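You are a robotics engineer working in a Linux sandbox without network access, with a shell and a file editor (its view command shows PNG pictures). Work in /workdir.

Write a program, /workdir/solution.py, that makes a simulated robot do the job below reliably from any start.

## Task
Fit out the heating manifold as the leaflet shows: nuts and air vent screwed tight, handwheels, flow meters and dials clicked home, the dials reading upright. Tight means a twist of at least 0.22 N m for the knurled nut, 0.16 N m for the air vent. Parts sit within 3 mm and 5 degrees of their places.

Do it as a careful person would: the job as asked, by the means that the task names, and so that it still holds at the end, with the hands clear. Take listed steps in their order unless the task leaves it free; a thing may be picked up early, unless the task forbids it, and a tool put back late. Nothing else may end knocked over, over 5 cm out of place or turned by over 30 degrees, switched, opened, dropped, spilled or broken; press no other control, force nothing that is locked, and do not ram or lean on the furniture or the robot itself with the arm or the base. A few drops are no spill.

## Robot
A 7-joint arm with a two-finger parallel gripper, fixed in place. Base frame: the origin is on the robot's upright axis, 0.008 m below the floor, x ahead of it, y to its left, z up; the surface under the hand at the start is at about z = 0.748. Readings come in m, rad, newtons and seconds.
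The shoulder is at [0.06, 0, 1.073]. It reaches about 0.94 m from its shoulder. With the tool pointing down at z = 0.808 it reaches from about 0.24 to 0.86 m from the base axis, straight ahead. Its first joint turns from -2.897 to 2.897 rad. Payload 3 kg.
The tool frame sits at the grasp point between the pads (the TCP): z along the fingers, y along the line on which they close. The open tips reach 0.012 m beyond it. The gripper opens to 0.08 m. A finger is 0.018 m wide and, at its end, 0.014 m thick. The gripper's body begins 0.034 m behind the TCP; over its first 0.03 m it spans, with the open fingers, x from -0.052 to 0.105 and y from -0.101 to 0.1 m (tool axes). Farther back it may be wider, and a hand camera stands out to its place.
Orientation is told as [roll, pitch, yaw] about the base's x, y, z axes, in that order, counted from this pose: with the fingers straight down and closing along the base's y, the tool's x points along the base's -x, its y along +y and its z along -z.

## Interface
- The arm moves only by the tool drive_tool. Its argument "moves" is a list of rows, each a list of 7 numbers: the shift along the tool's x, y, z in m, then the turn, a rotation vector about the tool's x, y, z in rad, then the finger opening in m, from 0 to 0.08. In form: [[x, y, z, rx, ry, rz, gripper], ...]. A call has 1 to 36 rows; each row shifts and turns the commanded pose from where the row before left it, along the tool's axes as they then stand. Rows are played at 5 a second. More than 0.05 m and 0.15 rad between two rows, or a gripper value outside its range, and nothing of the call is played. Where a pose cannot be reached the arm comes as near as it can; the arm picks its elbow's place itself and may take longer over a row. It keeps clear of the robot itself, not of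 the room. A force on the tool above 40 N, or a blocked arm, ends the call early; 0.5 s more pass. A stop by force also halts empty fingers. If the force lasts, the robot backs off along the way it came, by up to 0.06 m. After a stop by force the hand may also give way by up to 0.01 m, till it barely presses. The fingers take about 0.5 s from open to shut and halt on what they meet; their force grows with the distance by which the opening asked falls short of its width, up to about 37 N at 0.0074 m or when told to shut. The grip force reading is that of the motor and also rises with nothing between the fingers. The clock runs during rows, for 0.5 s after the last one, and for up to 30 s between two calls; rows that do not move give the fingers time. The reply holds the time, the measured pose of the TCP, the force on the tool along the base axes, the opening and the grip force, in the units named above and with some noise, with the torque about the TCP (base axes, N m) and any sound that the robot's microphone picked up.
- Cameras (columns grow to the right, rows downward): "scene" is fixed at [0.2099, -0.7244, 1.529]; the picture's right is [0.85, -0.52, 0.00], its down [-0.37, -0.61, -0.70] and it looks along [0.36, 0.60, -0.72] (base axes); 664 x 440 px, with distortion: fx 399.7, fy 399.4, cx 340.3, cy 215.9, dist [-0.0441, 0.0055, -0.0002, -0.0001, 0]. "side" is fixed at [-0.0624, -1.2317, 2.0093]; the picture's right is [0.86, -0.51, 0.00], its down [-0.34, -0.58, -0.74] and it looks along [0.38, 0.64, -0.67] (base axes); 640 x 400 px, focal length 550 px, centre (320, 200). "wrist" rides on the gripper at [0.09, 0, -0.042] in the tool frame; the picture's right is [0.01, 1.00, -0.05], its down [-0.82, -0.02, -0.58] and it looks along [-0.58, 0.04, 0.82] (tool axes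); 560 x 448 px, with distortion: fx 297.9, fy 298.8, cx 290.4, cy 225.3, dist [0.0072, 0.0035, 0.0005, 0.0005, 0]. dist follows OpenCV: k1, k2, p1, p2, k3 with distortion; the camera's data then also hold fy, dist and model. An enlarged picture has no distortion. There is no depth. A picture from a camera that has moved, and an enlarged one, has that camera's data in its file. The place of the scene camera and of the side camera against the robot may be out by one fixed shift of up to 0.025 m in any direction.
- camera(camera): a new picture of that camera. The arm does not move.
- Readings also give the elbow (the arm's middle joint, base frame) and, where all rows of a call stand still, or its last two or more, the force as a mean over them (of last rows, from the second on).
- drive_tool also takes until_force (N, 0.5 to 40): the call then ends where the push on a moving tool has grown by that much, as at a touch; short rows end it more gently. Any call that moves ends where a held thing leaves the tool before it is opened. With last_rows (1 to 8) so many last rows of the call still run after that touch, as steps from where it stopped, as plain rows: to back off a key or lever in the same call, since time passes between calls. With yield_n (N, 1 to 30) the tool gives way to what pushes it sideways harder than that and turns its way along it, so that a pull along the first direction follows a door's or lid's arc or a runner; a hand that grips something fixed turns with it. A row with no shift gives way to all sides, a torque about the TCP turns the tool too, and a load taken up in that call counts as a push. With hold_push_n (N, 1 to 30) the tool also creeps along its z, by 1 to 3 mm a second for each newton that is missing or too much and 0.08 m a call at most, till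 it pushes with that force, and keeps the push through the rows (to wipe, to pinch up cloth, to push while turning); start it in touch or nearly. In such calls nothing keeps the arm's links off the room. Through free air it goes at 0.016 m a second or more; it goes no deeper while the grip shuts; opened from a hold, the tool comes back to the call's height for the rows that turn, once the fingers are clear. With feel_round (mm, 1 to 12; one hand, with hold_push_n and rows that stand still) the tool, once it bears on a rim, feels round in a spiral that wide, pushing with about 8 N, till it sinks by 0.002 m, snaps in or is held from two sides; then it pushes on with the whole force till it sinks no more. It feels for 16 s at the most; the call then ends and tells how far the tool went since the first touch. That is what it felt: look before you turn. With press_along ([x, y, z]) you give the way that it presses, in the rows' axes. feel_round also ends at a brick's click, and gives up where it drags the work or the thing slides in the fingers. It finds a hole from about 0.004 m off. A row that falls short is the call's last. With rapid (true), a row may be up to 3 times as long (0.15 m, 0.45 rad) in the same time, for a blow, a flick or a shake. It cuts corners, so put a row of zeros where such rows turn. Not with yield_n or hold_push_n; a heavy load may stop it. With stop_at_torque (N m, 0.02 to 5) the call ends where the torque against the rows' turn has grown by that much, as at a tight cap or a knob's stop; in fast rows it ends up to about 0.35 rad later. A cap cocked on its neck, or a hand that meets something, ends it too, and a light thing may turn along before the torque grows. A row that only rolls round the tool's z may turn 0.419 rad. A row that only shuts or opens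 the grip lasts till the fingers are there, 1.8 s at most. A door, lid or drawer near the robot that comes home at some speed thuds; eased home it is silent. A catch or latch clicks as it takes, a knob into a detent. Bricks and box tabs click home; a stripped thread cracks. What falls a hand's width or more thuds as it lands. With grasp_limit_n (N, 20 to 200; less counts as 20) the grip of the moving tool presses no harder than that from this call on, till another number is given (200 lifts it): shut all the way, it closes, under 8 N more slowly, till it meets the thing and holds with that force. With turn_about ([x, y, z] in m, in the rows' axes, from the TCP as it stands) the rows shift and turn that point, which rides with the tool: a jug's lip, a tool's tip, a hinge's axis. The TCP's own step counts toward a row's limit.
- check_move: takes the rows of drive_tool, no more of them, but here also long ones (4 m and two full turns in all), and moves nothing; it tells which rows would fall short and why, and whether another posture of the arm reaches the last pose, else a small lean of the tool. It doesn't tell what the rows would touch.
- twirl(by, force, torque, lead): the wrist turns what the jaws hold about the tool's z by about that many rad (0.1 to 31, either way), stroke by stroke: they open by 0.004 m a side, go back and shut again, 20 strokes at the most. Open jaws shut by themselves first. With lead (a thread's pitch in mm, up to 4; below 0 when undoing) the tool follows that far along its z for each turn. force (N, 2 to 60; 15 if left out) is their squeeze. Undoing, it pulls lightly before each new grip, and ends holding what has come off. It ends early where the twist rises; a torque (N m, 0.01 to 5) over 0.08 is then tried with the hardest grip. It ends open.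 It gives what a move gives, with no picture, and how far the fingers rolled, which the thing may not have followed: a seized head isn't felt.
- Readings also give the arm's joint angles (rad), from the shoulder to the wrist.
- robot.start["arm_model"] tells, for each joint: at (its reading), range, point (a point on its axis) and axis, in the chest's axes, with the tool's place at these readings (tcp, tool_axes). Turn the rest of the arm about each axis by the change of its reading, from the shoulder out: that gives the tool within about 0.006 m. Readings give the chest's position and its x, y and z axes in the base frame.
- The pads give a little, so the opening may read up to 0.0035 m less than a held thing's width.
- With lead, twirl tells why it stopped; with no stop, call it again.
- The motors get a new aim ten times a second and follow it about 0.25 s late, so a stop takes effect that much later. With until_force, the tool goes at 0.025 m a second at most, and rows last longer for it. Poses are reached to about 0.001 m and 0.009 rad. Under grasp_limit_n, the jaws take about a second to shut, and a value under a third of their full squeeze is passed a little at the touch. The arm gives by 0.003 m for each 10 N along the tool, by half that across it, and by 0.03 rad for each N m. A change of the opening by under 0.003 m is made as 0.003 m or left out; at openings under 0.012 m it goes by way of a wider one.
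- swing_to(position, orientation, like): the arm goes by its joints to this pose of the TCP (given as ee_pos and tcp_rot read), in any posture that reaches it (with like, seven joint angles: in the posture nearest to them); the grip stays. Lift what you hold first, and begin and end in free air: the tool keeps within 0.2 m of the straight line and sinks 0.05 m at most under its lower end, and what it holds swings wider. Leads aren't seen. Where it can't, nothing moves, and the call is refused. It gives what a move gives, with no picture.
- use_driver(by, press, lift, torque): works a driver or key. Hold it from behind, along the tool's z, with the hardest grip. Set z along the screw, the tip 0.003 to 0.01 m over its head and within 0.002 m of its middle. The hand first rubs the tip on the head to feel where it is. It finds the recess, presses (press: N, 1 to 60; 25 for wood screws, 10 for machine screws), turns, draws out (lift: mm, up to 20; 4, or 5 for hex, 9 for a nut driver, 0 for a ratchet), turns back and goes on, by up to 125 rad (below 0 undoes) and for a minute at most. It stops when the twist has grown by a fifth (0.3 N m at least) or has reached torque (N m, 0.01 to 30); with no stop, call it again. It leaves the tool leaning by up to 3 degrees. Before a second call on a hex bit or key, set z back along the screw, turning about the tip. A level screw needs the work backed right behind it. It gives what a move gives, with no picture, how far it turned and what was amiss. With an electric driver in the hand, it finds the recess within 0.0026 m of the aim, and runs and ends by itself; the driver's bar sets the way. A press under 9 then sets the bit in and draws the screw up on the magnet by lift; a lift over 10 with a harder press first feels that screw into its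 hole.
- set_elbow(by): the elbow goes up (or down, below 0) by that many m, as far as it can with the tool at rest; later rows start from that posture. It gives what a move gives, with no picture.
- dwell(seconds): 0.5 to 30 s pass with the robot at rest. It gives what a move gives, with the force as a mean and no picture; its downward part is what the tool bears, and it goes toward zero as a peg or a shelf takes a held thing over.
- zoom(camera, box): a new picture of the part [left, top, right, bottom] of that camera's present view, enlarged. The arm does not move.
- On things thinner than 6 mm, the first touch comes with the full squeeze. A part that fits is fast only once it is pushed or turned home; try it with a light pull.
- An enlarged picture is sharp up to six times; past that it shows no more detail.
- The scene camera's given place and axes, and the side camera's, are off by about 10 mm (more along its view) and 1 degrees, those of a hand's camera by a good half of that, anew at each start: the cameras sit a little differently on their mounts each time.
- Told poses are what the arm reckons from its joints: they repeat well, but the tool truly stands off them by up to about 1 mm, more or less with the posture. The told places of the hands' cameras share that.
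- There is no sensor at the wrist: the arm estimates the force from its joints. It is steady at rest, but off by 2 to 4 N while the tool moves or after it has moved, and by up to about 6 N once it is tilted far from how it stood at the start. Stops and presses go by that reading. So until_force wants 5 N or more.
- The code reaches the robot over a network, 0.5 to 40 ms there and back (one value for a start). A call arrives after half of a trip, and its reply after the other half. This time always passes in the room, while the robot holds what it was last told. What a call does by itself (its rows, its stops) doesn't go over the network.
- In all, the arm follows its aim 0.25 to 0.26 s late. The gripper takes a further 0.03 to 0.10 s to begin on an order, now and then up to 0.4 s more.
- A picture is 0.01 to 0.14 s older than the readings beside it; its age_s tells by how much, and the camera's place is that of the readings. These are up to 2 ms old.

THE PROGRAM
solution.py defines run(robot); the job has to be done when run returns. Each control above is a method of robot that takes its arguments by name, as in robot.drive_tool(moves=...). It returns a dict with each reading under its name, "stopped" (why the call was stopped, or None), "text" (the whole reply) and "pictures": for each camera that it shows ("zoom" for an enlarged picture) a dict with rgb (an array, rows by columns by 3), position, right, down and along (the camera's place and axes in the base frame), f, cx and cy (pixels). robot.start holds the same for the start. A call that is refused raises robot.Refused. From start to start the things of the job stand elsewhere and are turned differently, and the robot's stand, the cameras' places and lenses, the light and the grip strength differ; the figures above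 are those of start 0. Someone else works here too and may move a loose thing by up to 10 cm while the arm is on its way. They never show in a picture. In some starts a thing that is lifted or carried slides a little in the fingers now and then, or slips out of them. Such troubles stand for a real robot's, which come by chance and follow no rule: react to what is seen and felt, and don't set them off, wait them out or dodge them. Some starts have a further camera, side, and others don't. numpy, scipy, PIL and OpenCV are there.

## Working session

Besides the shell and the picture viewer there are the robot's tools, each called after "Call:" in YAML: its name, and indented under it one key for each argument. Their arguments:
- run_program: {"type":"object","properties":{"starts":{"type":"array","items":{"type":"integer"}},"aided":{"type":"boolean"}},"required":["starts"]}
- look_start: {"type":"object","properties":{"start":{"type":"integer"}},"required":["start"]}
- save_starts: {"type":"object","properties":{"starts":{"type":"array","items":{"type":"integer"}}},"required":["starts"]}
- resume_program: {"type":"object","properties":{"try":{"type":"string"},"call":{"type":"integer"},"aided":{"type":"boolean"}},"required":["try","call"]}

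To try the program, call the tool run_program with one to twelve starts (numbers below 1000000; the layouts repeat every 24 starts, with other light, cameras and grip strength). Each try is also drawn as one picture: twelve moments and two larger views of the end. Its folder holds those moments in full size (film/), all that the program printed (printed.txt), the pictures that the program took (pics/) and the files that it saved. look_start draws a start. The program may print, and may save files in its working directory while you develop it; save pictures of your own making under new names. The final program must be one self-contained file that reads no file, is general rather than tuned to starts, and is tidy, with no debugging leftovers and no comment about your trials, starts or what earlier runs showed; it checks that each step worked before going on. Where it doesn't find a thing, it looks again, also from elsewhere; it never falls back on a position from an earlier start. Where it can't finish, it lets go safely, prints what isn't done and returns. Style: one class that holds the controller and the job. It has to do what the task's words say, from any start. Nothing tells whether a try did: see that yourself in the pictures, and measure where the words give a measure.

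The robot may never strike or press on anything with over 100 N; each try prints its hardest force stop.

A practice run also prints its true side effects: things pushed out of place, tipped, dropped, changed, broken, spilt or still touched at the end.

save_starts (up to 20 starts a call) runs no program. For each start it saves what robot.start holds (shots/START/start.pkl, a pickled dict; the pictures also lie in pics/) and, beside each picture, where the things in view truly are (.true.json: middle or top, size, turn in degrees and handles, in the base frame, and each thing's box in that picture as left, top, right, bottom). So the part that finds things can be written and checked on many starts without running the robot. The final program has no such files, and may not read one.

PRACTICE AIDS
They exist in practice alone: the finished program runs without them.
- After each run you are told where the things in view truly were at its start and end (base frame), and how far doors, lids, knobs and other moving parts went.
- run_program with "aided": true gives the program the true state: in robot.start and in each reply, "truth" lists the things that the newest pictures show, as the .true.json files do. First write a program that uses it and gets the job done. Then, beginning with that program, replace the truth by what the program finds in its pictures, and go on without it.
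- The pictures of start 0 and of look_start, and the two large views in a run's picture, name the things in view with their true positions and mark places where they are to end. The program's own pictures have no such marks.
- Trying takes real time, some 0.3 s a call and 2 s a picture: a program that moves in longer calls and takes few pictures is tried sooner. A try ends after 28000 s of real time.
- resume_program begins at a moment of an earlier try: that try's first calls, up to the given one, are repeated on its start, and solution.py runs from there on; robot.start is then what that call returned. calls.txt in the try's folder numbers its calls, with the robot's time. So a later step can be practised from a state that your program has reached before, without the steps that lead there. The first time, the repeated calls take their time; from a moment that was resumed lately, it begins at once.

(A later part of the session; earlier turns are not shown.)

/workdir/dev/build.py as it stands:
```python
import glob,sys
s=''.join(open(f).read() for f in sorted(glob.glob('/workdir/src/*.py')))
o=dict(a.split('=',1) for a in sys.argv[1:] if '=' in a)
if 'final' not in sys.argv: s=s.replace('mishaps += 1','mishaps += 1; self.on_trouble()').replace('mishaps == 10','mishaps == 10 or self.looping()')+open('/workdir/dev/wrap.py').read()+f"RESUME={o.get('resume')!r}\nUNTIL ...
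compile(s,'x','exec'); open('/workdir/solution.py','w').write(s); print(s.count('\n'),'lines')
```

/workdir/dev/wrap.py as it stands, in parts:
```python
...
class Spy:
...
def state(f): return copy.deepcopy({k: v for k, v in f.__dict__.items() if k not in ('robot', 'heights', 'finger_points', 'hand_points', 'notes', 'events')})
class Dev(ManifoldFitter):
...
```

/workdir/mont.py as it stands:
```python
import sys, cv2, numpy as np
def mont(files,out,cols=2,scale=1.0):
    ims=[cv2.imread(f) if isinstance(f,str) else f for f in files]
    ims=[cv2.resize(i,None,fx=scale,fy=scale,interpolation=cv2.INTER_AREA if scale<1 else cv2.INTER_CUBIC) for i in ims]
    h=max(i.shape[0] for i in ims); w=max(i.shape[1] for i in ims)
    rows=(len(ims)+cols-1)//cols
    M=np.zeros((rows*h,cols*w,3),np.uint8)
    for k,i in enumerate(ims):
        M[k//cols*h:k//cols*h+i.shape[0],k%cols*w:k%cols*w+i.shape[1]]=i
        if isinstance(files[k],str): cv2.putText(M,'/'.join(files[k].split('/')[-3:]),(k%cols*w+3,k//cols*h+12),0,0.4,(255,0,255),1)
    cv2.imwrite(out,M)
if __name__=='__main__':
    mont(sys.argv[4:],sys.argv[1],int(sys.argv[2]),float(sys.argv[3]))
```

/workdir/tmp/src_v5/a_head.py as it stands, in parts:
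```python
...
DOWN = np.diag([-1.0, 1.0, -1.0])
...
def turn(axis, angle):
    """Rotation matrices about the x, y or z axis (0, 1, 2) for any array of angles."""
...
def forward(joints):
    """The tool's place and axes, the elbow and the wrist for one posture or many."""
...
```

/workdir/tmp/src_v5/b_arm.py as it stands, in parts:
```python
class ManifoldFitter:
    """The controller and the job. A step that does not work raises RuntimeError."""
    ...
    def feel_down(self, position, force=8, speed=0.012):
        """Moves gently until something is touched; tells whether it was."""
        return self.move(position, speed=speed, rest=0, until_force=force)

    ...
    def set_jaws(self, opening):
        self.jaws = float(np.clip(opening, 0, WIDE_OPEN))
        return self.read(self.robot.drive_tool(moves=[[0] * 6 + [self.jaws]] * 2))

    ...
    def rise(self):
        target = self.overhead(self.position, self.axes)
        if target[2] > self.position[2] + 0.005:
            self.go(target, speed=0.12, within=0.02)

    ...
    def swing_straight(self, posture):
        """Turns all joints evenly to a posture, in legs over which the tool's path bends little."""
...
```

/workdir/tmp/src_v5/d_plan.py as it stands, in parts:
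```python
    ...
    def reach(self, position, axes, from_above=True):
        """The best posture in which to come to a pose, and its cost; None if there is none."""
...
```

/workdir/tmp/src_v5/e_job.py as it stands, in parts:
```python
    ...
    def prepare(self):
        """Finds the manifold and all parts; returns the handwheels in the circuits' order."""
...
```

Call:
run_program:
  starts: [12,13,14,15,16,17,18,19,20,21,22,23]

```text
start 12: the program ran to its end; ended at 1100 s after 372 calls; force stops 0; side effects: none; picture: runs/033_start12/film.png
truly, at the start (base frame, m): valve insert middle [0.753, 0.273, 0.761], turned 83.0 degrees; valve insert middle [0.756, 0.132, 0.761], turned -42.0 degrees; valve insert middle [0.725, 0.499, 0.761], turned -5.0 degrees; knurled nut middle [0.473, -0.06, 0.746], turned -167.0 degrees; knurled nut middle [0.578, 0.354, 0.746], turned -163.0 degrees; knurled nut middle [0.495, 0.274, 0.746], turned 141.0 degrees; blue handwheel middle [0.585, -0.303, 0.749], turned -97.0 degrees; green handwheel middle [0.431, 0.299, 0.749], turned -96.0 degrees; yellow handwheel middle [0.482, -0.16, 0.749], turned -93.0 degrees; flow meter middle [0.864, -0.314, 0.75], turned 12.0 degrees; flow meter middle [0.723, -0.14, 0.75], turned 76.0 degrees; flow meter middle [0.734, -0.016, 0.75], turned 45.0 degrees; pressure gauge middle [0.495, 0.176, 0.758], turned 26.0 degrees; dial thermometer middle [0.719, 0.075, 0.758], turned -160.0 degrees; air vent middle [0.474, -0.231, 0.754], turned 105.0 degrees
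truly, at the end (base frame, m): valve insert middle [0.656, 0.104, 0.819], turned 89.0 degrees; valve insert middle [0.653, 0.047, 0.819], turned -37.0 degrees; valve insert middle [0.65, -0.01, 0.819], turned 136.0 degrees; knurled nut middle [0.65, -0.011, 0.811], turned -73.0 degrees; knurled nut middle [0.656, 0.104, 0.811], turned -118.0 degrees; knurled nut middle [0.653, 0.047, 0.811], turned -93.0 degrees; blue handwheel middle [0.656, 0.104, 0.841], turned 145.0 degrees; green handwheel middle [0.653, 0.047, 0.841], turned 162.0 degrees; yellow handwheel middle [0.65, -0.011, 0.841], turned -38.0 degrees; flow meter middle [0.574, -0.007, 0.824], turned -89.0 degrees; flow meter middle [0.576, 0.05, 0.824], turned -93.0 degrees; flow meter middle [0.579, 0.108, 0.824], turned 132.0 degrees; pressure gauge middle [0.658, 0.164, 0.816], turned -92.0 degrees; dial thermometer middle [0.582, 0.167, 0.816], turned -92.0 degrees; air vent middle [0.648, -0.07, 0.823], turned 83.0 degrees; valve block middle [0.678, 0.389, 0.763], turned -54.0 degrees

start 13: the program ran to its end; ended at 1023 s after 352 calls; force stops 0; side effects: none; picture: runs/033_start13/film.png
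truly, at the start (base frame, m): valve insert middle [0.559, 0.276, 0.77], turned -36.0 degrees; valve insert middle [0.834, 0.309, 0.77], turned -94.0 degrees; valve insert middle [0.633, 0.399, 0.77], turned -141.0 degrees; knurled nut middle [0.604, 0.531, 0.756], turned 25.0 degrees; knurled nut middle [0.507, 0.243, 0.756], turned 98.0 degrees; knurled nut middle [0.608, -0.239, 0.756], turned -9.0 degrees; blue handwheel middle [0.552, -0.273, 0.759], turned -99.0 degrees; green handwheel middle [0.619, -0.193, 0.759], turned -110.0 degrees; yellow handwheel middle [0.435, 0.377, 0.759], turned -79.0 degrees; flow meter middle [0.819, -0.293, 0.76], turned -32.0 degrees; flow meter middle [0.54, -0.212, 0.759], turned -134.0 degrees; flow meter middle [0.685, -0.383, 0.76], turned -43.0 degrees; pressure gauge middle [0.793, 0.24, 0.768], turned 60.0 degrees; dial thermometer middle [0.507, -0.098, 0.768], turned 99.0 degrees; air vent middle [0.812, -0.149, 0.764], turned 128.0 degrees
truly, at the end (base frame, m): valve insert middle [0.69, 0.075, 0.829], turned -31.0 degrees; valve insert middle [0.691, 0.017, 0.829], turned -79.0 degrees; valve insert middle [0.687, 0.132, 0.829], turned 44.0 degrees; knurled nut middle [0.689, 0.075, 0.821], turned -46.0 degrees; knurled nut middle [0.688, 0.133, 0.821], turned 60.0 degrees; knurled nut middle [0.691, 0.017, 0.821], turned 22.0 degrees; blue handwheel middle [0.688, 0.133, 0.851], turned -128.0 degrees; green handwheel middle [0.689, 0.075, 0.851], turned -133.0 degrees; yellow handwheel middle [0.691, 0.017, 0.851], turned -79.0 degrees; flow meter middle [0.612, 0.072, 0.834], turned -68.0 degrees; flow meter middle [0.611, 0.13, 0.834], turned 122.0 degrees; flow meter middle [0.614, 0.015, 0.834],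 turned -81.0 degrees; pressure gauge middle [0.686, 0.192, 0.826], turned -88.0 degrees; dial thermometer middle [0.609, 0.19, 0.826], turned -88.0 degrees; air vent middle [0.693, -0.043, 0.833], turned 57.0 degrees; valve block middle [0.732, 0.365, 0.757], turned -93.0 degrees

start 14: the program ran to its end; ended at 1394 s after 460 calls; force stops 0; side effects: none; picture: runs/033_start14/film.png
truly, at the start (base frame, m): valve insert middle [0.812, 0.175, 0.758], turned 52.0 degrees; valve insert middle [0.472, 0.079, 0.758], turned 27.0 degrees; valve insert middle [0.621, 0.328, 0.758], turned 78.0 degrees; knurled nut middle [0.8, 0.326, 0.741], turned -73.0 degrees; knurled nut middle [0.411, 0.167, 0.741], turned 179.0 degrees; knurled nut middle [0.74, 0.069, 0.741], turned -144.0 degrees; blue handwheel middle [0.413, -0.374, 0.745], turned -98.0 degrees; green handwheel middle [0.562, -0.352, 0.745], turned -95.0 degrees; yellow handwheel middle [0.51, -0.376, 0.745], turned -83.0 degrees; flow meter middle [0.472, -0.595, 0.745], turned 112.0 degrees; flow meter middle [0.336, -0.45, 0.745], turned 161.0 degrees; flow meter middle [0.762, -0.379, 0.745], turned -11.0 degrees; pressure gauge middle [0.679, -0.052, 0.754], turned 35.0 degrees; dial thermometer middle [0.673, -0.163, 0.754], turned -144.0 degrees; air vent middle [0.653, -0.607, 0.75], turned 164.0 degrees; meter block middle [0.625, -0.449, 0.743], turned -107.0 degrees
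truly, at the end (base frame, m): valve insert middle [0.626, -0.121, 0.823], turned 73.0 degrees; valve insert middle [0.622, -0.186, 0.823], turned 33.0 degrees; valve insert middle [0.63, -0.057, 0.823], turned 118.0 degrees; knurled nut middle [0.622, -0.186, 0.815], turned -171.0 degrees; knurled nut middle [0.626, -0.121, 0.815], turned 84.0 degrees; knurled nut middle [0.63, -0.056, 0.815], turned 111.0 degrees; blue handwheel middle [0.63, -0.056, 0.848], turned -59.0 degrees; green handwheel middle [0.626, -0.121, 0.848], turned 152.0 degrees; yellow handwheel middle [0.622, -0.186, 0.848], turned -72.0 degrees; flow meter middle [0.54, -0.116, 0.829], turned -124.0 degrees; flow meter middle [0.543, -0.051, 0.829], turned -112.0 degrees; flow meter middle [0.536, -0.181, 0.829], turned 71.0 degrees; pressure gauge middle [0.633, 0.011, 0.82], turned -94.0 degrees; dial thermometer middle [0.547, 0.015, 0.82], turned -93.0 degrees; air vent middle [0.619, -0.253, 0.828], turned -100.0 degrees; valve block middle [0.645, 0.204, 0.743], turned -46.0 degrees

start 15: the program ran to its end; ended at 1100 s after 314 calls; force stops 0; side effects: none; picture: runs/033_start15/film.png
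truly, at the start (base frame, m): valve insert middle [0.478, 0.158, 0.767], turned 98.0 degrees; valve insert middle [0.813, 0.426, 0.767], turned -27.0 degrees; valve insert middle [0.54, 0.366, 0.767], turned 177.0 degrees; knurled nut middle [0.734, 0.193, 0.752], turned -108.0 degrees; knurled nut middle [0.435, 0.253, 0.752], turned 85.0 degrees; knurled nut middle [0.495, 0.326, 0.752], turned -46.0 degrees; blue handwheel middle [0.505, -0.263, 0.756], turned -59.0 degrees; green handwheel middle [0.646, -0.187, 0.756], turned -41.0 degrees; yellow handwheel middle [0.62, -0.305, 0.756], turned -87.0 degrees; flow meter middle [0.768, -0.163, 0.756], turned 157.0 degrees; flow meter middle [0.74, -0.089, 0.756], turned -123.0 degrees; flow meter middle [0.761, -0.266, 0.756], turned 156.0 degrees; pressure gauge middle [0.754, 0.298, 0.764], turned -155.0 degrees; dial thermometer middle [0.456, -0.198, 0.764], turned -46.0 degrees; air vent middle [0.496, -0.459, 0.76], turned -43.0 degrees; leaflet middle [0.904, 0.01, 0.882], turned -84.0 degrees
truly, at the end (base frame, m): valve insert middle [0.664, 0.013, 0.822], turned 103.0 degrees; valve insert middle [0.66, 0.068, 0.822], turned 177.0 degrees; knurled nut middle [0.669, -0.042, 0.815], turned 27.0 degrees; knurled nut middle [0.664, 0.013, 0.815], turned 164.0 degrees; knurled nut middle [0.66, 0.068, 0.815], turned 110.0 degrees; blue handwheel middle [0.66, 0.068, 0.844], turned -42.0 degrees; green handwheel middle [0.664, 0.013, 0.844], turned 37.0 degrees; yellow handwheel middle [0.669, -0.042, 0.844], turned -60.0 degrees; flow meter middle [0.586, 0.062, 0.827], turned 91.0 degrees; flow meter middle [0.74, -0.089, 0.756], turned -123.0 degrees; flow meter middle [0.632, 0.044, 0.767],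 turned 3.0 degrees; pressure gauge middle [0.754, 0.298, 0.764], turned -155.0 degrees; dial thermometer middle [0.456, -0.198, 0.764], turned -46.0 degrees; air vent middle [0.673, -0.099, 0.826], turned 134.0 degrees; leaflet middle [0.904, 0.01, 0.882], turned -84.0 degrees; valve block middle [0.643, 0.333, 0.754], turned -112.0 degrees
Stopped because the flow meter did not click. Not fitted: flow meter, flow meter, pressure gauge, thermometer.

start 16: the program ran to its end; ended at 1169 s after 392 calls; force stops 0; side effects: none; picture: runs/033_start16/film.png
truly, at the start (base frame, m): valve insert middle [0.567, 0.358, 0.76], turned -96.0 degrees; valve insert middle [0.797, 0.418, 0.76], turned 50.0 degrees; valve insert middle [0.736, 0.534, 0.76], turned 49.0 degrees; knurled nut middle [0.736, 0.424, 0.744], turned -19.0 degrees; knurled nut middle [0.462, 0.478, 0.744], turned -33.0 degrees; knurled nut middle [0.453, 0.375, 0.744], turned -8.0 degrees; blue handwheel middle [0.443, -0.052, 0.748], turned -79.0 degrees; green handwheel middle [0.462, -0.169, 0.748], turned -66.0 degrees; yellow handwheel middle [0.529, -0.157, 0.748], turned -88.0 degrees; flow meter middle [0.566, -0.39, 0.748], turned -29.0 degrees; flow meter middle [0.738, 0.013, 0.748], turned 96.0 degrees; flow meter middle [0.784, -0.111, 0.748], turned 144.0 degrees; pressure gauge middle [0.707, 0.324, 0.757], turned 4.0 degrees; dial thermometer middle [0.728, 0.19, 0.757], turned 44.0 degrees; air vent middle [0.546, -0.281, 0.753], turned 178.0 degrees; meter block middle [0.688, -0.21, 0.746], turned -87.0 degrees
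truly, at the end (base frame, m): valve insert middle [0.659, 0.118, 0.826], turned -45.0 degrees; valve insert middle [0.655, 0.183, 0.826], turned -146.0 degrees; valve insert middle [0.663, 0.054, 0.826], turned 178.0 degrees; knurled nut middle [0.663, 0.054, 0.817], turned -68.0 degrees; knurled nut middle [0.655, 0.183, 0.818], turned -52.0 degrees; knurled nut middle [0.659, 0.118, 0.818], turned -61.0 degrees; blue handwheel middle [0.655, 0.183, 0.851], turned -129.0 degrees; green handwheel middle [0.659, 0.118, 0.851], turned -100.0 degrees; yellow handwheel middle [0.663, 0.054, 0.851], turned -66.0 degrees; flow meter middle [0.569, 0.178, 0.832], turned 175.0 degrees; flow meter middle [0.577, 0.048, 0.832], turned -83.0 degrees; flow meter middle [0.573, 0.113, 0.832], turned -127.0 degrees; pressure gauge middle [0.651, 0.25, 0.823], turned -86.0 degrees; dial thermometer middle [0.564, 0.245, 0.824], turned -86.0 degrees; air vent middle [0.667, -0.013, 0.831], turned 71.0 degrees; valve block middle [0.659, 0.448, 0.746], turned -85.0 degrees

start 17: the program ran to its end; ended at 1305 s after 440 calls; force stops 0; side effects: none; picture: runs/033_start17/film.png
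truly, at the start (base frame, m): valve insert middle [0.677, 0.395, 0.77], turned -93.0 degrees; valve insert middle [0.798, 0.202, 0.77], turned -29.0 degrees; valve insert middle [0.748, -0.002, 0.77], turned 49.0 degrees; knurled nut middle [0.831, 0.088, 0.755], turned -176.0 degrees; knurled nut middle [0.595, 0.236, 0.755], turned -98.0 degrees; knurled nut middle [0.477, 0.182, 0.755], turned 90.0 degrees; blue handwheel middle [0.422, -0.483, 0.759], turned -85.0 degrees; green handwheel middle [0.449, -0.272, 0.759], turned -88.0 degrees; yellow handwheel middle [0.521, -0.354, 0.759], turned -109.0 degrees; flow meter middle [0.719, -0.312, 0.759], turned 118.0 degrees; flow meter middle [0.734, -0.403, 0.759], turned 80.0 degrees; flow meter middle [0.549, -0.646, 0.759], turned -24.0 degrees; pressure gauge middle [0.718, -0.079, 0.767], turned 174.0 degrees; dial thermometer middle [0.704, -0.233, 0.767], turned -122.0 degrees; air vent middle [0.661, -0.567, 0.763], turned 152.0 degrees; valve block middle [0.681, 0.175, 0.757], turned -117.0 degrees
truly, at the end (base frame, m): valve insert middle [0.622, -0.046, 0.827], turned -85.0 degrees; valve insert middle [0.621, -0.103, 0.827], turned -23.0 degrees; valve insert middle [0.62, -0.159, 0.827], turned 55.0 degrees; knurled nut middle [0.62, -0.159, 0.819], turned 28.0 degrees; knurled nut middle [0.621, -0.046, 0.819], turned 139.0 degrees; knurled nut middle [0.621, -0.103, 0.819], turned -16.0 degrees; blue handwheel middle [0.621, -0.046, 0.849], turned -23.0 degrees; green handwheel middle [0.621, -0.103, 0.849], turned -122.0 degrees; yellow handwheel middle [0.62, -0.159, 0.849], turned -109.0 degrees; flow meter middle [0.545, -0.158, 0.832], turned -128.0 degrees; flow meter middle [0.545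, -0.102, 0.832], turned -129.0 degrees; flow meter middle [0.546, -0.045, 0.832], turned 156.0 degrees; pressure gauge middle [0.622, 0.012, 0.824], turned -91.0 degrees; dial thermometer middle [0.547, 0.013, 0.824], turned -90.0 degrees; air vent middle [0.619, -0.218, 0.831], turned -138.0 degrees; valve block middle [0.681, 0.175, 0.757], turned -117.0 degrees

start 18: the program ran to its end; ended at 71 s after 68 calls; force stops 0; side effects: none; picture: runs/033_start18/film.png
truly, at the start (base frame, m): valve insert middle [0.48, 0.197, 0.755], turned 145.0 degrees; valve insert middle [0.672, 0.168, 0.755], turned 30.0 degrees; valve insert middle [0.737, 0.112, 0.755], turned 2.0 degrees; knurled nut middle [0.802, 0.339, 0.74], turned -166.0 degrees; knurled nut middle [0.334, 0.063, 0.74], turned -151.0 degrees; knurled nut middle [0.714, 0.245, 0.74], turned -8.0 degrees; blue handwheel middle [0.445, -0.307, 0.744], turned -85.0 degrees; green handwheel middle [0.519, -0.221, 0.744], turned -72.0 degrees; yellow handwheel middle [0.567, -0.302, 0.744], turned -75.0 degrees; flow meter middle [0.82, -0.325, 0.744], turned -19.0 degrees; flow meter middle [0.717, -0.042, 0.744], turned -144.0 degrees; flow meter middle [0.714, -0.39, 0.744], turned 140.0 degrees; pressure gauge middle [0.463, 0.319, 0.752], turned 64.0 degrees; dial thermometer middle [0.46, -0.381, 0.752], turned 17.0 degrees; air vent middle [0.543, -0.489, 0.749], turned 19.0 degrees; valve block middle [0.609, 0.322, 0.742], turned -95.0 degrees
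truly, at the end (base frame, m): valve insert middle [0.48, 0.197, 0.755], turned 145.0 degrees; valve insert middle [0.672, 0.168, 0.755], turned 30.0 degrees; valve insert middle [0.737, 0.112, 0.755], turned 2.0 degrees; knurled nut middle [0.802, 0.339, 0.74], turned -166.0 degrees; knurled nut middle [0.334, 0.063, 0.74], turned -151.0 degrees; knurled nut middle [0.714, 0.245, 0.74], turned -8.0 degrees; blue handwheel middle [0.445, -0.307, 0.744], turned -85.0 degrees; green handwheel middle [0.519, -0.221, 0.744], turned -72.0 degrees; yellow handwheel middle [0.567, -0.302, 0.744], turned -75.0 degrees; flow meter middle [0.82, -0.325, 0.744], turned -19.0 degrees; flow meter middle [0.717, -0.042, 0.744], turned -144.0 degrees; flow meter middle [0.714, -0.39, 0.744], turned 140.0 degrees; pressure gauge middle [0.463, 0.319, 0.752], turned 64.0 degrees; dial thermometer middle [0.46, -0.381, 0.752], turned 17.0 degrees; air vent middle [0.543, -0.489, 0.749], turned 19.0 degrees; leaflet middle [0.879, 0.097, 0.857], turned -92.0 degrees
Stopped because the arm found no free way. Not fitted: all parts.

start 19: the program ran to its end; ended at 1151 s after 376 calls; force stops 0; side effects: none; picture: runs/033_start19/film.png
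truly, at the start (base frame, m): valve insert middle [0.863, 0.351, 0.758], turned 86.0 degrees; valve insert middle [0.662, 0.416, 0.758], turned 159.0 degrees; valve insert middle [0.511, 0.212, 0.758], turned -90.0 degrees; knurled nut middle [0.484, -0.172, 0.742], turned 162.0 degrees; knurled nut middle [0.815, 0.261, 0.742], turned 10.0 degrees; knurled nut middle [0.62, 0.312, 0.742], turned -30.0 degrees; blue handwheel middle [0.536, -0.193, 0.746], turned -77.0 degrees; green handwheel middle [0.429, 0.174, 0.746], turned -98.0 degrees; yellow handwheel middle [0.618, -0.345, 0.746], turned -115.0 degrees; flow meter middle [0.751, 0.002, 0.746], turned 20.0 degrees; flow meter middle [0.501, -0.281, 0.746], turned 179.0 degrees; flow meter middle [0.843, -0.303, 0.746], turned -31.0 degrees; pressure gauge middle [0.775, 0.174, 0.755], turned -98.0 degrees; dial thermometer middle [0.764, 0.064, 0.755], turned 26.0 degrees; air vent middle [0.739, -0.457, 0.751], turned -98.0 degrees
truly, at the end (base frame, m): valve insert middle [0.692, -0.023, 0.822], turned -120.0 degrees; valve insert middle [0.696, 0.102, 0.822], turned 97.0 degrees; valve insert middle [0.694, 0.04, 0.822], turned -97.0 degrees; knurled nut middle [0.694, 0.039, 0.814], turned 93.0 degrees; knurled nut middle [0.692, -0.023, 0.814], turned -35.0 degrees; knurled nut middle [0.696, 0.102, 0.814], turned -39.0 degrees; blue handwheel middle [0.696, 0.102, 0.846], turned -117.0 degrees; green handwheel middle [0.694, 0.039, 0.846], turned -166.0 degrees; yellow handwheel middle [0.692, -0.023, 0.846], turned -127.0 degrees; flow meter middle [0.612, 0.105, 0.827], turned -163.0 degrees; flow meter middle [0.61, 0.042, 0.827], turned -127.0 degrees; flow meter middle [0.608, -0.021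, 0.827], turned -176.0 degrees; pressure gauge middle [0.698, 0.167, 0.819], turned -91.0 degrees; dial thermometer middle [0.614, 0.17, 0.819], turned -91.0 degrees; air vent middle [0.69, -0.089, 0.826], turned -104.0 degrees; valve block middle [0.747, 0.343, 0.744], turned -94.0 degrees
solution.py:1187: RuntimeWarning: invalid value encountered in arccos
  tilt = unit(np.cross(-along, Z)) * min(steep, np.arccos(-along[2]))

start 20: the program ran to its end; ended at 1140 s after 378 calls; force stops 0; side effects: none; picture: runs/033_start20/film.png
truly, at the start (base frame, m): valve insert middle [0.437, 0.446, 0.754], turned -90.0 degrees; valve insert middle [0.489, 0.353, 0.754], turned 105.0 degrees; valve insert middle [0.592, 0.49, 0.754], turned -2.0 degrees; knurled nut middle [0.455, 0.256, 0.739], turned -82.0 degrees; knurled nut middle [0.72, 0.367, 0.739], turned 25.0 degrees; knurled nut middle [0.765, 0.308, 0.739], turned 55.0 degrees; blue handwheel middle [0.836, -0.226, 0.742], turned -82.0 degrees; green handwheel middle [0.447, -0.261, 0.742], turned -84.0 degrees; yellow handwheel middle [0.593, -0.162, 0.742], turned -74.0 degrees; flow meter middle [0.855, -0.098, 0.743], turned -111.0 degrees; flow meter middle [0.583, -0.43, 0.743], turned -152.0 degrees; flow meter middle [0.467, -0.362, 0.743], turned -35.0 degrees; pressure gauge middle [0.709, 0.449, 0.747], turned 95.0 degrees; dial thermometer middle [0.472, -0.148, 0.751], turned -152.0 degrees; air vent middle [0.471, -0.023, 0.747], turned -153.0 degrees; meter block middle [0.647, -0.23, 0.74], turned -142.0 degrees
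truly, at the end (base frame, m): valve insert middle [0.637, 0.185, 0.813], turned -84.0 degrees; valve insert middle [0.637, 0.126, 0.813], turned 110.0 degrees; valve insert middle [0.637, 0.067, 0.813], turned 6.0 degrees; knurled nut middle [0.637, 0.185, 0.805], turned -147.0 degrees; knurled nut middle [0.638, 0.067, 0.805], turned 105.0 degrees; knurled nut middle [0.637, 0.126, 0.806], turned -5.0 degrees; blue handwheel middle [0.637, 0.185, 0.836], turned -76.0 degrees; green handwheel middle [0.637, 0.126, 0.836], turned -72.0 degrees; yellow handwheel middle [0.638, 0.067, 0.836], turned -85.0 degrees; flow meter middle [0.559, 0.067, 0.818], turned -108.0 degrees; flow meter middle [0.558, 0.184, 0.818], turned 155.0 degrees; flow meter middle [0.559, 0.125, 0.818], turned -176.0 degrees; pressure gauge middle [0.637, 0.246, 0.81], turned -90.0 degrees; dial thermometer middle [0.558, 0.245, 0.81], turned -90.0 degrees; air vent middle [0.638, 0.006, 0.818], turned -34.0 degrees; valve block middle [0.661, 0.431, 0.74], turned -90.0 degrees

start 21: the program ran to its end; ended at 1267 s after 440 calls; force stops 1, the hardest at 40 N; side effects: none; picture: runs/033_start21/film.png
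truly, at the start (base frame, m): valve insert middle [0.78, 0.136, 0.755], turned -83.0 degrees; valve insert middle [0.782, 0.074, 0.755], turned -30.0 degrees; valve insert middle [0.821, 0.301, 0.755], turned -148.0 degrees; knurled nut middle [0.656, 0.486, 0.739], turned 36.0 degrees; knurled nut middle [0.525, 0.05, 0.739], turned -136.0 degrees; knurled nut middle [0.638, 0.197, 0.739], turned -14.0 degrees; blue handwheel middle [0.462, -0.338, 0.742], turned -117.0 degrees; green handwheel middle [0.61, -0.311, 0.742], turned -117.0 degrees; yellow handwheel middle [0.56, -0.245, 0.742], turned -108.0 degrees; flow meter middle [0.799, -0.397, 0.743], turned -83.0 degrees; flow meter middle [0.608, -0.492, 0.743], turned 101.0 degrees; flow meter middle [0.763, -0.073, 0.743], turned -4.0 degrees; pressure gauge middle [0.605, 0.33, 0.752], turned -120.0 degrees; dial thermometer middle [0.742, 0.01, 0.752], turned 67.0 degrees; air vent middle [0.483, -0.236, 0.748], turned 41.0 degrees
truly, at the end (base frame, m): valve insert middle [0.689, -0.032, 0.819], turned -77.0 degrees; valve insert middle [0.685, -0.096, 0.819], turned 145.0 degrees; valve insert middle [0.693, 0.032, 0.819], turned 27.0 degrees; knurled nut middle [0.693, 0.032, 0.811], turned 62.0 degrees; knurled nut middle [0.685, -0.096, 0.811], turned -72.0 degrees; knurled nut middle [0.689, -0.032, 0.811], turned 27.0 degrees; blue handwheel middle [0.693, 0.032, 0.844], turned -178.0 degrees; green handwheel middle [0.689, -0.032, 0.844], turned -60.0 degrees; yellow handwheel middle [0.685, -0.096, 0.844], turned -35.0 degrees; flow meter middle [0.6, -0.09, 0.825], turned -158.0 degrees; flow meter middle [0.604, -0.027, 0.825], turned -131.0 degrees; flow meter middle [0.608, 0.037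, 0.825], turned 46.0 degrees; pressure gauge middle [0.697, 0.098, 0.816], turned -94.0 degrees; dial thermometer middle [0.612, 0.103, 0.816], turned -94.0 degrees; air vent middle [0.681, -0.161, 0.824], turned 176.0 degrees; valve block middle [0.746, 0.314, 0.74], turned -106.0 degrees

start 22: the program ran to its end; ended at 1190 s after 382 calls; force stops 0; side effects: none; picture: runs/033_start22/film.png
truly, at the start (base frame, m): valve insert middle [0.875, 0.27, 0.754], turned 18.0 degrees; valve insert middle [0.568, 0.396, 0.754], turned -75.0 degrees; valve insert middle [0.738, 0.12, 0.754], turned 138.0 degrees; knurled nut middle [0.449, 0.284, 0.739], turned -66.0 degrees; knurled nut middle [0.802, -0.007, 0.739], turned -150.0 degrees; knurled nut middle [0.604, 0.307, 0.739], turned -62.0 degrees; blue handwheel middle [0.587, -0.341, 0.743], turned -81.0 degrees; green handwheel middle [0.647, -0.203, 0.743], turned -91.0 degrees; yellow handwheel middle [0.668, -0.335, 0.743], turned -45.0 degrees; flow meter middle [0.578, -0.265, 0.743], turned -143.0 degrees; flow meter middle [0.494, -0.295, 0.743], turned 117.0 degrees; flow meter middle [0.714, -0.52, 0.743], turned -127.0 degrees; pressure gauge middle [0.798, 0.152, 0.751], turned 150.0 degrees; dial thermometer middle [0.843, -0.263, 0.751], turned -139.0 degrees; air vent middle [0.471, -0.212, 0.747], turned 115.0 degrees
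truly, at the end (base frame, m): valve insert middle [0.697, -0.055, 0.811], turned -176.0 degrees; valve insert middle [0.688, 0.059, 0.811], turned -56.0 degrees; valve insert middle [0.693, 0.002, 0.811], turned 132.0 degrees; knurled nut middle [0.693, 0.002, 0.804], turned -116.0 degrees; knurled nut middle [0.697, -0.055, 0.804], turned 5.0 degrees; knurled nut middle [0.688, 0.059, 0.804], turned -120.0 degrees; blue handwheel middle [0.688, 0.059, 0.833], turned -53.0 degrees; green handwheel middle [0.693, 0.002, 0.833], turned 19.0 degrees; yellow handwheel middle [0.697, -0.055, 0.833], turned -114.0 degrees; flow meter middle [0.621, -0.061, 0.816], turned -147.0 degrees; flow meter middle [0.617, -0.004, 0.816], turned -109.0 degrees; flow meter middle [0.612, 0.053, 0.816], turned 113.0 degrees; pressure gauge middle [0.684, 0.118, 0.809], turned -86.0 degrees; dial thermometer middle [0.608, 0.112, 0.809], turned -84.0 degrees; air vent middle [0.702, -0.114, 0.816], turned -72.0 degrees; valve block middle [0.756, 0.281, 0.741], turned -126.0 degrees

start 23: the program ran to its end; ended at 1613 s after 521 calls; force stops 2, the hardest at 40 N; side effects: none; picture: runs/033_start23/film.png
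truly, at the start (base frame, m): valve insert middle [0.553, 0.174, 0.771], turned -46.0 degrees; valve insert middle [0.719, 0.094, 0.771], turned -148.0 degrees; valve insert middle [0.544, 0.234, 0.771], turned 88.0 degrees; knurled nut middle [0.76, 0.288, 0.756], turned 174.0 degrees; knurled nut middle [0.493, -0.511, 0.756], turned 64.0 degrees; knurled nut middle [0.765, 0.16, 0.756], turned -101.0 degrees; blue handwheel middle [0.589, -0.337, 0.76], turned -33.0 degrees; green handwheel middle [0.533, -0.246, 0.76], turned -91.0 degrees; yellow handwheel middle [0.485, 0.026, 0.76], turned -92.0 degrees; flow meter middle [0.787, -0.446, 0.76], turned -79.0 degrees; flow meter middle [0.769, -0.062, 0.76], turned 63.0 degrees; flow meter middle [0.777, -0.374, 0.76], turned -163.0 degrees; pressure gauge middle [0.573, 0.327, 0.768], turned 149.0 degrees; dial thermometer middle [0.892, -0.221, 0.768], turned -32.0 degrees; air vent middle [0.506, -0.33, 0.765], turned -152.0 degrees
truly, at the end (base frame, m): valve insert middle [0.667, 0.017, 0.831], turned -16.0 degrees; valve insert middle [0.668, -0.042, 0.831], turned -151.0 degrees; valve insert middle [0.669, -0.102, 0.831], turned 46.0 degrees; knurled nut middle [0.669, -0.102, 0.823], turned 14.0 degrees; knurled nut middle [0.667, 0.017, 0.823], turned 152.0 degrees; knurled nut middle [0.668, -0.042, 0.823], turned -18.0 degrees; blue handwheel middle [0.667, 0.017, 0.854], turned -95.0 degrees; green handwheel middle [0.668, -0.042, 0.854], turned -68.0 degrees; yellow handwheel middle [0.669, -0.102, 0.854], turned -115.0 degrees; flow meter middle [0.589, -0.043, 0.836], turned -108.0 degrees; flow meter middle [0.59, -0.103, 0.836], turned -128.0 degrees; flow meter middle [0.588, 0.016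, 0.836], turned 117.0 degrees; pressure gauge middle [0.666, 0.079, 0.828], turned -89.0 degrees; dial thermometer middle [0.587, 0.077, 0.828], turned -89.0 degrees; air vent middle [0.67, -0.163, 0.836], turned 145.0 degrees; valve block middle [0.678, 0.325, 0.758], turned -134.0 degrees
```

```bash
cd /workdir; tail -45 runs/033_start15/calls.txt | tr '\n' ';'; ls runs/033_start15/pics | tail -6; ls runs/033_start15/film; cat runs/033_start18/calls.txt | awk '{print $1, substr($4,1,1)}' | tr '\n' ';'; python - <<'EOF'
import glob,cv2,sys
sys.path.insert(0,'/workdir')
from mont import mont
F=sorted(glob.glob('/workdir/runs/033_start18/pics/*wrist.png'))
print(len(F))
mont([cv2.resize(cv2.imread(f),None,fx=.5,fy=.5,interpolation=cv2.INTER_AREA) for f in F],'/workdir/tmp/a.png',6,1)
EOF
```

```text
270 1001.2 s swing_to;271 1002.7 s drive_tool;272 1004.0 s drive_tool;273 1007.0 s drive_tool;274 1009.6 s drive_tool;275 1010.7 s drive_tool;276 1012.4 s drive_tool;277 1016.4 s swing_to;278 1017.5 s drive_tool;279 1019.2 s drive_tool;280 1019.2 s camera;281 1021.2 s drive_tool;282 1024.7 s drive_tool;283 1025.8 s drive_tool;284 1028.3 s drive_tool;285 1031.5 s swing_to;286 1034.0 s drive_tool;287 1037.8 s drive_tool;288 1039.0 s drive_tool;289 1041.5 s drive_tool;290 1045.2 s swing_to;291 1046.3 s drive_tool;292 1048.0 s drive_tool;293 1048.0 s camera;294 1050.3 s drive_tool;295 1054.0 s drive_tool;296 1055.1 s drive_tool;297 1057.6 s drive_tool;298 1062.1 s swing_to;299 1064.0 s drive_tool;300 1065.3 s drive_tool;301 1068.2 s drive_tool;302 1070.8 s drive_tool;303 1071.7 s drive_tool;304 1073.6 s drive_tool;305 1076.0 s swing_to;306 1077.1 s drive_tool;307 1078.4 s drive_tool;308 1085.7 s drive_tool;309 1087.6 s drive_tool;310 1088.3 s swing_to;311 1089.2 s drive_tool;312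 1090.5 s drive_tool;313 1097.8 s drive_tool;314 1099.7 s drive_tool;302_wrist.json
302_wrist.png
317_wrist.json
317_wrist.png
331_wrist.json
331_wrist.png
00_0s.png
01_24s.png
02_42s.png
03_99s.png
04_131s.png
05_160s.png
06_199s.png
07_340s.png
08_525s.png
09_793s.png
10_932s.png
11_1100s.png
1 s;2 d;3 c;4 s;5 d;6 c;7 s;8 d;9 c;10 s;11 d;12 c;13 s;14 d;15 c;16 s;17 d;18 c;19 s;20 d;21 c;22 s;23 s;24 d;25 c;26 s;27 s;28 d;29 c;30 s;31 d;32 c;33 s;34 d;35 c;36 s;37 s;38 s;39 s;40 s;41 s;42 s;43 s;44 s;45 s;46 s;47 s;48 s;49 s;50 s;12
```

View /workdir/tmp/a.png

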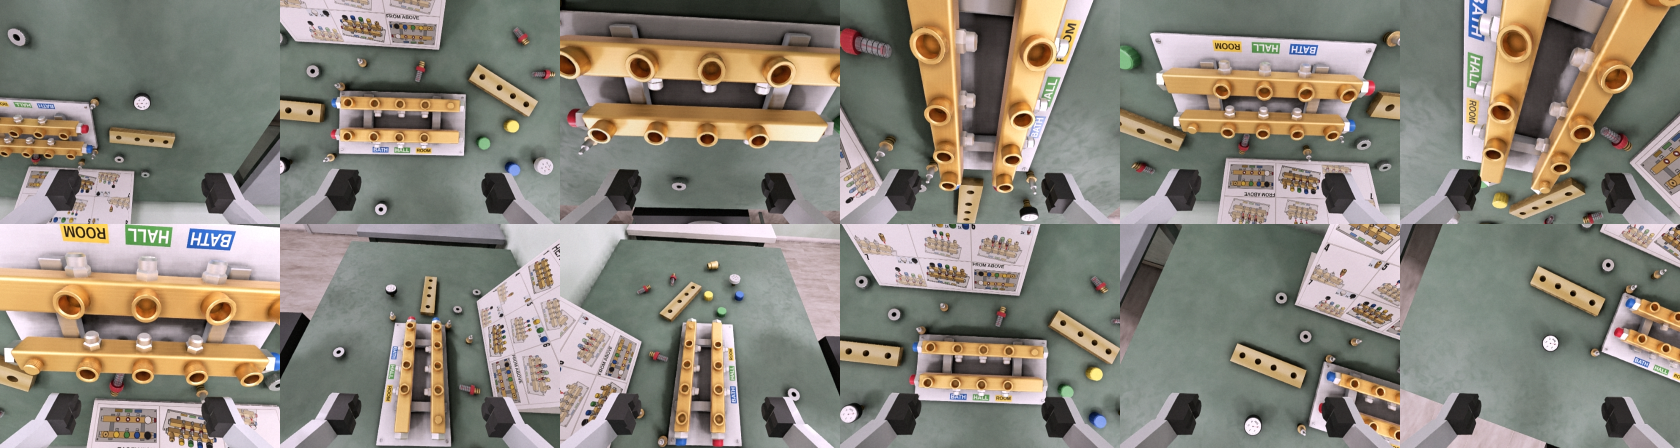

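```bash
cd /workdir && cat > exp/r18.py <<'EOF'
def run(robot):
    f = Dev(Spy(robot))
    try: f.prepare()
    except RuntimeError as e: print(e, f.origin * 1000, np.round(f.joints, 2).tolist())
    pickle.dump(state(f), open('end.pkl', 'wb'))
    for r in (0.36, 0.38, 0.40, 0.42, 0.44):
        p = np.array([r, 0, f.origin[2] + 0.33]); A = turn(2, np.pi) @ turn(1, 0.6) @ DOWN
        q = f.reach(p, A, from_above=False)
        try: f.swing_straight(q.posture); print(r, 'ok', np.round(q.posture, 2).tolist(), forward(q.posture)[3] * 1000)
        except Exception as e: print(r, q and np.round(q.posture, 2).tolist(), q and forward(q.posture)[3] * 1000, str(e)[:100])
_print = print
seen = set()
def print(*a, **k):
    if k or a not in seen if a and a[0] == 'REFUSED' else True: _print(*a, **k)
    if a and isinstance(a[0], str) and a[0] == 'REFUSED': seen.add(a)
EOF
python dev/build.py extra=exp/r18.py; python - <<'EOF'
import glob,cv2,sys
sys.path.insert(0,'/workdir')
from mont import mont
F=sorted(glob.glob('/workdir/runs/033_start15/pics/*wrist.png'))[-3:]
mont([cv2.imread(f) for f in F],'/workdir/tmp/a.png',3,1)
EOF
```

```text
1527 lines
```

Call:
resume_program:
  try: "033_start18"
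  call: 3

```text
start 18: the program ran to its end; ended at 81 s after 70 calls; force stops 0; side effects: none; picture: runs/034_start18/film.png
truly, at the start (base frame, m): valve insert middle [0.48, 0.197, 0.755], turned 145.0 degrees; valve insert middle [0.672, 0.168, 0.755], turned 30.0 degrees; valve insert middle [0.737, 0.112, 0.755], turned 2.0 degrees; knurled nut middle [0.802, 0.339, 0.74], turned -166.0 degrees; knurled nut middle [0.334, 0.063, 0.74], turned -151.0 degrees; knurled nut middle [0.714, 0.245, 0.74], turned -8.0 degrees; blue handwheel middle [0.445, -0.307, 0.744], turned -85.0 degrees; green handwheel middle [0.519, -0.221, 0.744], turned -72.0 degrees; yellow handwheel middle [0.567, -0.302, 0.744], turned -75.0 degrees; flow meter middle [0.82, -0.325, 0.744], turned -19.0 degrees; flow meter middle [0.717, -0.042, 0.744], turned -144.0 degrees; flow meter middle [0.714, -0.39, 0.744], turned 140.0 degrees; pressure gauge middle [0.463, 0.319, 0.752], turned 64.0 degrees; dial thermometer middle [0.46, -0.381, 0.752], turned 17.0 degrees; air vent middle [0.543, -0.489, 0.749], turned 19.0 degrees; valve block middle [0.609, 0.322, 0.742], turned -95.0 degrees
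truly, at the end (base frame, m): valve insert middle [0.48, 0.197, 0.755], turned 145.0 degrees; valve insert middle [0.672, 0.168, 0.755], turned 30.0 degrees; valve insert middle [0.737, 0.112, 0.755], turned 2.0 degrees; knurled nut middle [0.802, 0.339, 0.74], turned -166.0 degrees; knurled nut middle [0.334, 0.063, 0.74], turned -151.0 degrees; knurled nut middle [0.714, 0.245, 0.74], turned -8.0 degrees; blue handwheel middle [0.445, -0.307, 0.744], turned -85.0 degrees; green handwheel middle [0.519, -0.221, 0.744], turned -72.0 degrees; yellow handwheel middle [0.567, -0.302, 0.744], turned -75.0 degrees; flow meter middle [0.82, -0.325, 0.744], turned -19.0 degrees; flow meter middle [0.717, -0.042, 0.744], turned -144.0 degrees; flow meter middle [0.714, -0.39, 0.744], turned 140.0 degrees; pressure gauge middle [0.463, 0.319, 0.752], turned 64.0 degrees; dial thermometer middle [0.46, -0.381, 0.752], turned 17.0 degrees; air vent middle [0.543, -0.489, 0.749], turned 19.0 degrees
REFUSED swing_to it found no way there; nothing moved
the arm found no free way [584.9   3.4 733.8] [-0.01, -0.1, 0.02, 2.2, 0.0, 0.9, 1.64]
0.36 None None 'NoneType' object has no attribute 'posture'
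0.38 None None 'NoneType' object has no attribute 'posture'
0.4 None None 'NoneType' object has no attribute 'posture'
0.42 ok [0.82, -1.28, -0.9, 2.95, -1.31, 0.96, -2.3] [ 254.5  -65.4 1201.4]
0.44 ok [0.42, -0.85, -0.57, 2.95, -0.88, 0.47, -2.55] [ 262.9  -49.2 1193.5]
```

View /workdir/tmp/a.png

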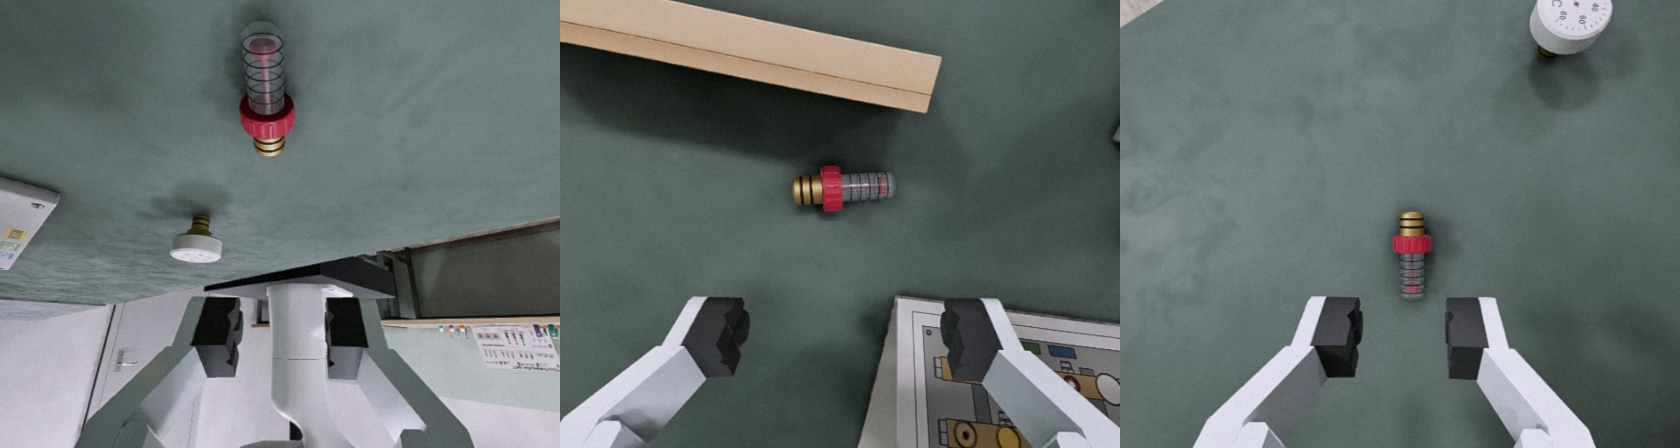

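```bash
cd /workdir && cat > exp/r15.py <<'EOF'
def run(robot):
    f = ManifoldFitter(Spy(robot)); f.jaws = 0
    def show(tag):
        r = robot.camera(camera='wrist')
        m = min((t for t in r['truth'] if t['name'] == 'flow meter'), key=lambda t: np.linalg.norm(t['centre'] - f.position))
        print(tag, f.position * 1000, np.round(f.axes[:, 2], 2).tolist(), f.opening, 'meter', np.array(m['centre']) * 1000, 'in hand', (m['centre'] - f.position) @ f.axes * 1000, f.sounds)
    show('start'); print(robot.start['joint angles'], robot.start['force'])
    for k in range(2):
        t = f.feel_down(f.position - (0.025, 0.018)[k] * Z, force=(7, 28)[k], speed=(0.012, 0.006)[k]); show(t)
EOF
python dev/build.py extra=exp/r15.py
```

```text
1521 lines
```

Call:
resume_program:
  try: "033_start15"
  call: 300
  aided: true

```text
start 15: the program ran to its end; ended at 1071 s after 6 calls; force stops 0; side effects: hm meter2 is still touched; picture: runs/035_start15/film.png
truly, at the start (base frame, m): valve insert middle [0.478, 0.158, 0.767], turned 98.0 degrees; valve insert middle [0.813, 0.426, 0.767], turned -27.0 degrees; valve insert middle [0.54, 0.366, 0.767], turned 177.0 degrees; knurled nut middle [0.734, 0.193, 0.752], turned -108.0 degrees; knurled nut middle [0.435, 0.253, 0.752], turned 85.0 degrees; knurled nut middle [0.495, 0.326, 0.752], turned -46.0 degrees; blue handwheel middle [0.505, -0.263, 0.756], turned -59.0 degrees; green handwheel middle [0.646, -0.187, 0.756], turned -41.0 degrees; yellow handwheel middle [0.62, -0.305, 0.756], turned -87.0 degrees; flow meter middle [0.768, -0.163, 0.756], turned 157.0 degrees; flow meter middle [0.74, -0.089, 0.756], turned -123.0 degrees; flow meter middle [0.761, -0.266, 0.756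], turned 156.0 degrees; pressure gauge middle [0.754, 0.298, 0.764], turned -155.0 degrees; dial thermometer middle [0.456, -0.198, 0.764], turned -46.0 degrees; air vent middle [0.496, -0.459, 0.76], turned -43.0 degrees; leaflet middle [0.904, 0.01, 0.882], turned -84.0 degrees
truly, at the end (base frame, m): valve insert middle [0.664, 0.013, 0.822], turned 103.0 degrees; valve insert middle [0.66, 0.068, 0.822], turned 177.0 degrees; knurled nut middle [0.669, -0.042, 0.815], turned 27.0 degrees; knurled nut middle [0.664, 0.013, 0.815], turned 164.0 degrees; knurled nut middle [0.66, 0.068, 0.815], turned 110.0 degrees; blue handwheel middle [0.66, 0.068, 0.844], turned -42.0 degrees; green handwheel middle [0.664, 0.013, 0.844], turned 37.0 degrees; yellow handwheel middle [0.669, -0.042, 0.844], turned -60.0 degrees; flow meter middle [0.586, 0.062, 0.827], turned 91.0 degrees; flow meter middle [0.74, -0.089, 0.756], turned -123.0 degrees; flow meter middle [0.596, 0.02, 0.831], turned -129.0 degrees; pressure gauge middle [0.754, 0.298, 0.764], turned -155.0 degrees; dial thermometer middle [0.456, -0.198, 0.764], turned -46.0 degrees; air vent middle [0.673, -0.099, 0.826], turned 134.0 degrees; leaflet middle [0.904, 0.01, 0.882], turned -84.0 degrees; valve block middle [0.643, 0.333, 0.754], turned -112.0 degrees
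start [586.8   0.2 863.5] [0.35, 0.73, -0.59] 0.0122 meter [596.  19. 852.] in hand [-3.1 -0.1 23.7] 
[-0.805, 0.408, 0.618, 2.325, 1.281, 0.717, -2.482] [-1.0, -0.3, 0.3]
True [587.    0.4 841.8] [0.35, 0.73, -0.59] 0.0122 meter [596.  19. 831.] in hand [-3.4  0.  23.1] 
True [587.6   0.6 840.8] [0.35, 0.73, -0.58] 0.0122 meter [596.  20. 831.] in hand [-4.3  0.8 22.9]
```

```bash
cd /workdir && cat > exp/r15.py <<'EOF'
def run(robot):
    f = ManifoldFitter(Spy(robot)); f.jaws = 0
    def show(tag):
        r = robot.camera(camera='wrist')
        m = min((t for t in r['truth'] if t['name'] == 'flow meter'), key=lambda t: np.linalg.norm(t['centre'] - f.position))
        print(tag, f.position * 1000, np.round(f.axes[:, 2], 2).tolist(), f.opening, 'meter', np.array(m['centre']) * 1000, 'in hand', (m['centre'] - f.position) @ f.axes * 1000, f.sounds)
    show('start'); f.set_jaws(0); show('closed')
    f.rise(); show('up')
    robot.dwell(seconds=3); show('later')
EOF
python dev/build.py extra=exp/r15.py
```

```text
1521 lines
```

Call:
resume_program:
  try: "033_start15"
  call: 295
  aided: true

```text
start 15: the program ran to its end; ended at 1061 s after 8 calls; force stops 0; side effects: hm meter2 is still touched; picture: runs/036_start15/film.png
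truly, at the start (base frame, m): valve insert middle [0.478, 0.158, 0.767], turned 98.0 degrees; valve insert middle [0.813, 0.426, 0.767], turned -27.0 degrees; valve insert middle [0.54, 0.366, 0.767], turned 177.0 degrees; knurled nut middle [0.734, 0.193, 0.752], turned -108.0 degrees; knurled nut middle [0.435, 0.253, 0.752], turned 85.0 degrees; knurled nut middle [0.495, 0.326, 0.752], turned -46.0 degrees; blue handwheel middle [0.505, -0.263, 0.756], turned -59.0 degrees; green handwheel middle [0.646, -0.187, 0.756], turned -41.0 degrees; yellow handwheel middle [0.62, -0.305, 0.756], turned -87.0 degrees; flow meter middle [0.768, -0.163, 0.756], turned 157.0 degrees; flow meter middle [0.74, -0.089, 0.756], turned -123.0 degrees; flow meter middle [0.761, -0.266, 0.756], turned 156.0 degrees; pressure gauge middle [0.754, 0.298, 0.764], turned -155.0 degrees; dial thermometer middle [0.456, -0.198, 0.764], turned -46.0 degrees; air vent middle [0.496, -0.459, 0.76], turned -43.0 degrees; leaflet middle [0.904, 0.01, 0.882], turned -84.0 degrees
truly, at the end (base frame, m): valve insert middle [0.664, 0.013, 0.822], turned 103.0 degrees; knurled nut middle [0.669, -0.042, 0.815], turned 27.0 degrees; knurled nut middle [0.664, 0.013, 0.815], turned 164.0 degrees; knurled nut middle [0.66, 0.068, 0.815], turned 110.0 degrees; blue handwheel middle [0.66, 0.068, 0.844], turned -42.0 degrees; green handwheel middle [0.664, 0.013, 0.844], turned 37.0 degrees; yellow handwheel middle [0.669, -0.042, 0.844], turned -60.0 degrees; flow meter middle [0.586, 0.062, 0.827], turned 91.0 degrees; flow meter middle [0.74, -0.089, 0.756], turned -123.0 degrees; flow meter middle [0.525, -0.349, 0.926], turned 120.0 degrees; pressure gauge middle [0.754, 0.298, 0.764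], turned -155.0 degrees; dial thermometer middle [0.456, -0.198, 0.764], turned -46.0 degrees; air vent middle [0.673, -0.099, 0.826], turned 134.0 degrees; meter block middle [0.711, -0.339, 0.769], turned -87.0 degrees
start [ 537.3 -357.3  762.7] [-0.6, 0.38, -0.71] 0.0275 meter [ 526. -350.  756.] in hand [ 4.8  0.2 14.2] 
closed [ 537.2 -357.2  762.7] [-0.6, 0.38, -0.71] 0.0126 meter [ 525. -350.  756.] in hand [ 5.3 -0.4 14.7] 
up [ 537.6 -356.8  942.9] [-0.6, 0.38, -0.71] 0.0126 meter [ 525. -349.  926.] in hand [-1.4 -0.1 22.4] 
later [ 537.6 -356.8  942.9] [-0.6, 0.38, -0.71] 0.0126 meter [ 525. -349.  926.] in hand [-1.4 -0.1 22.4]
```

```bash
cd /workdir && python - <<'EOF'
import glob,cv2,sys
sys.path.insert(0,'/workdir')
from mont import mont
F=sorted(glob.glob('/workdir/runs/036_start15/pics/*wrist.png'))[-3:-1]+sorted(glob.glob('/workdir/runs/035_start15/pics/*wrist.png'))[-3:-2]
mont([cv2.imread(f) for f in F],'/workdir/tmp/a.png',3,1)
EOF
```

```text
(no output)
```

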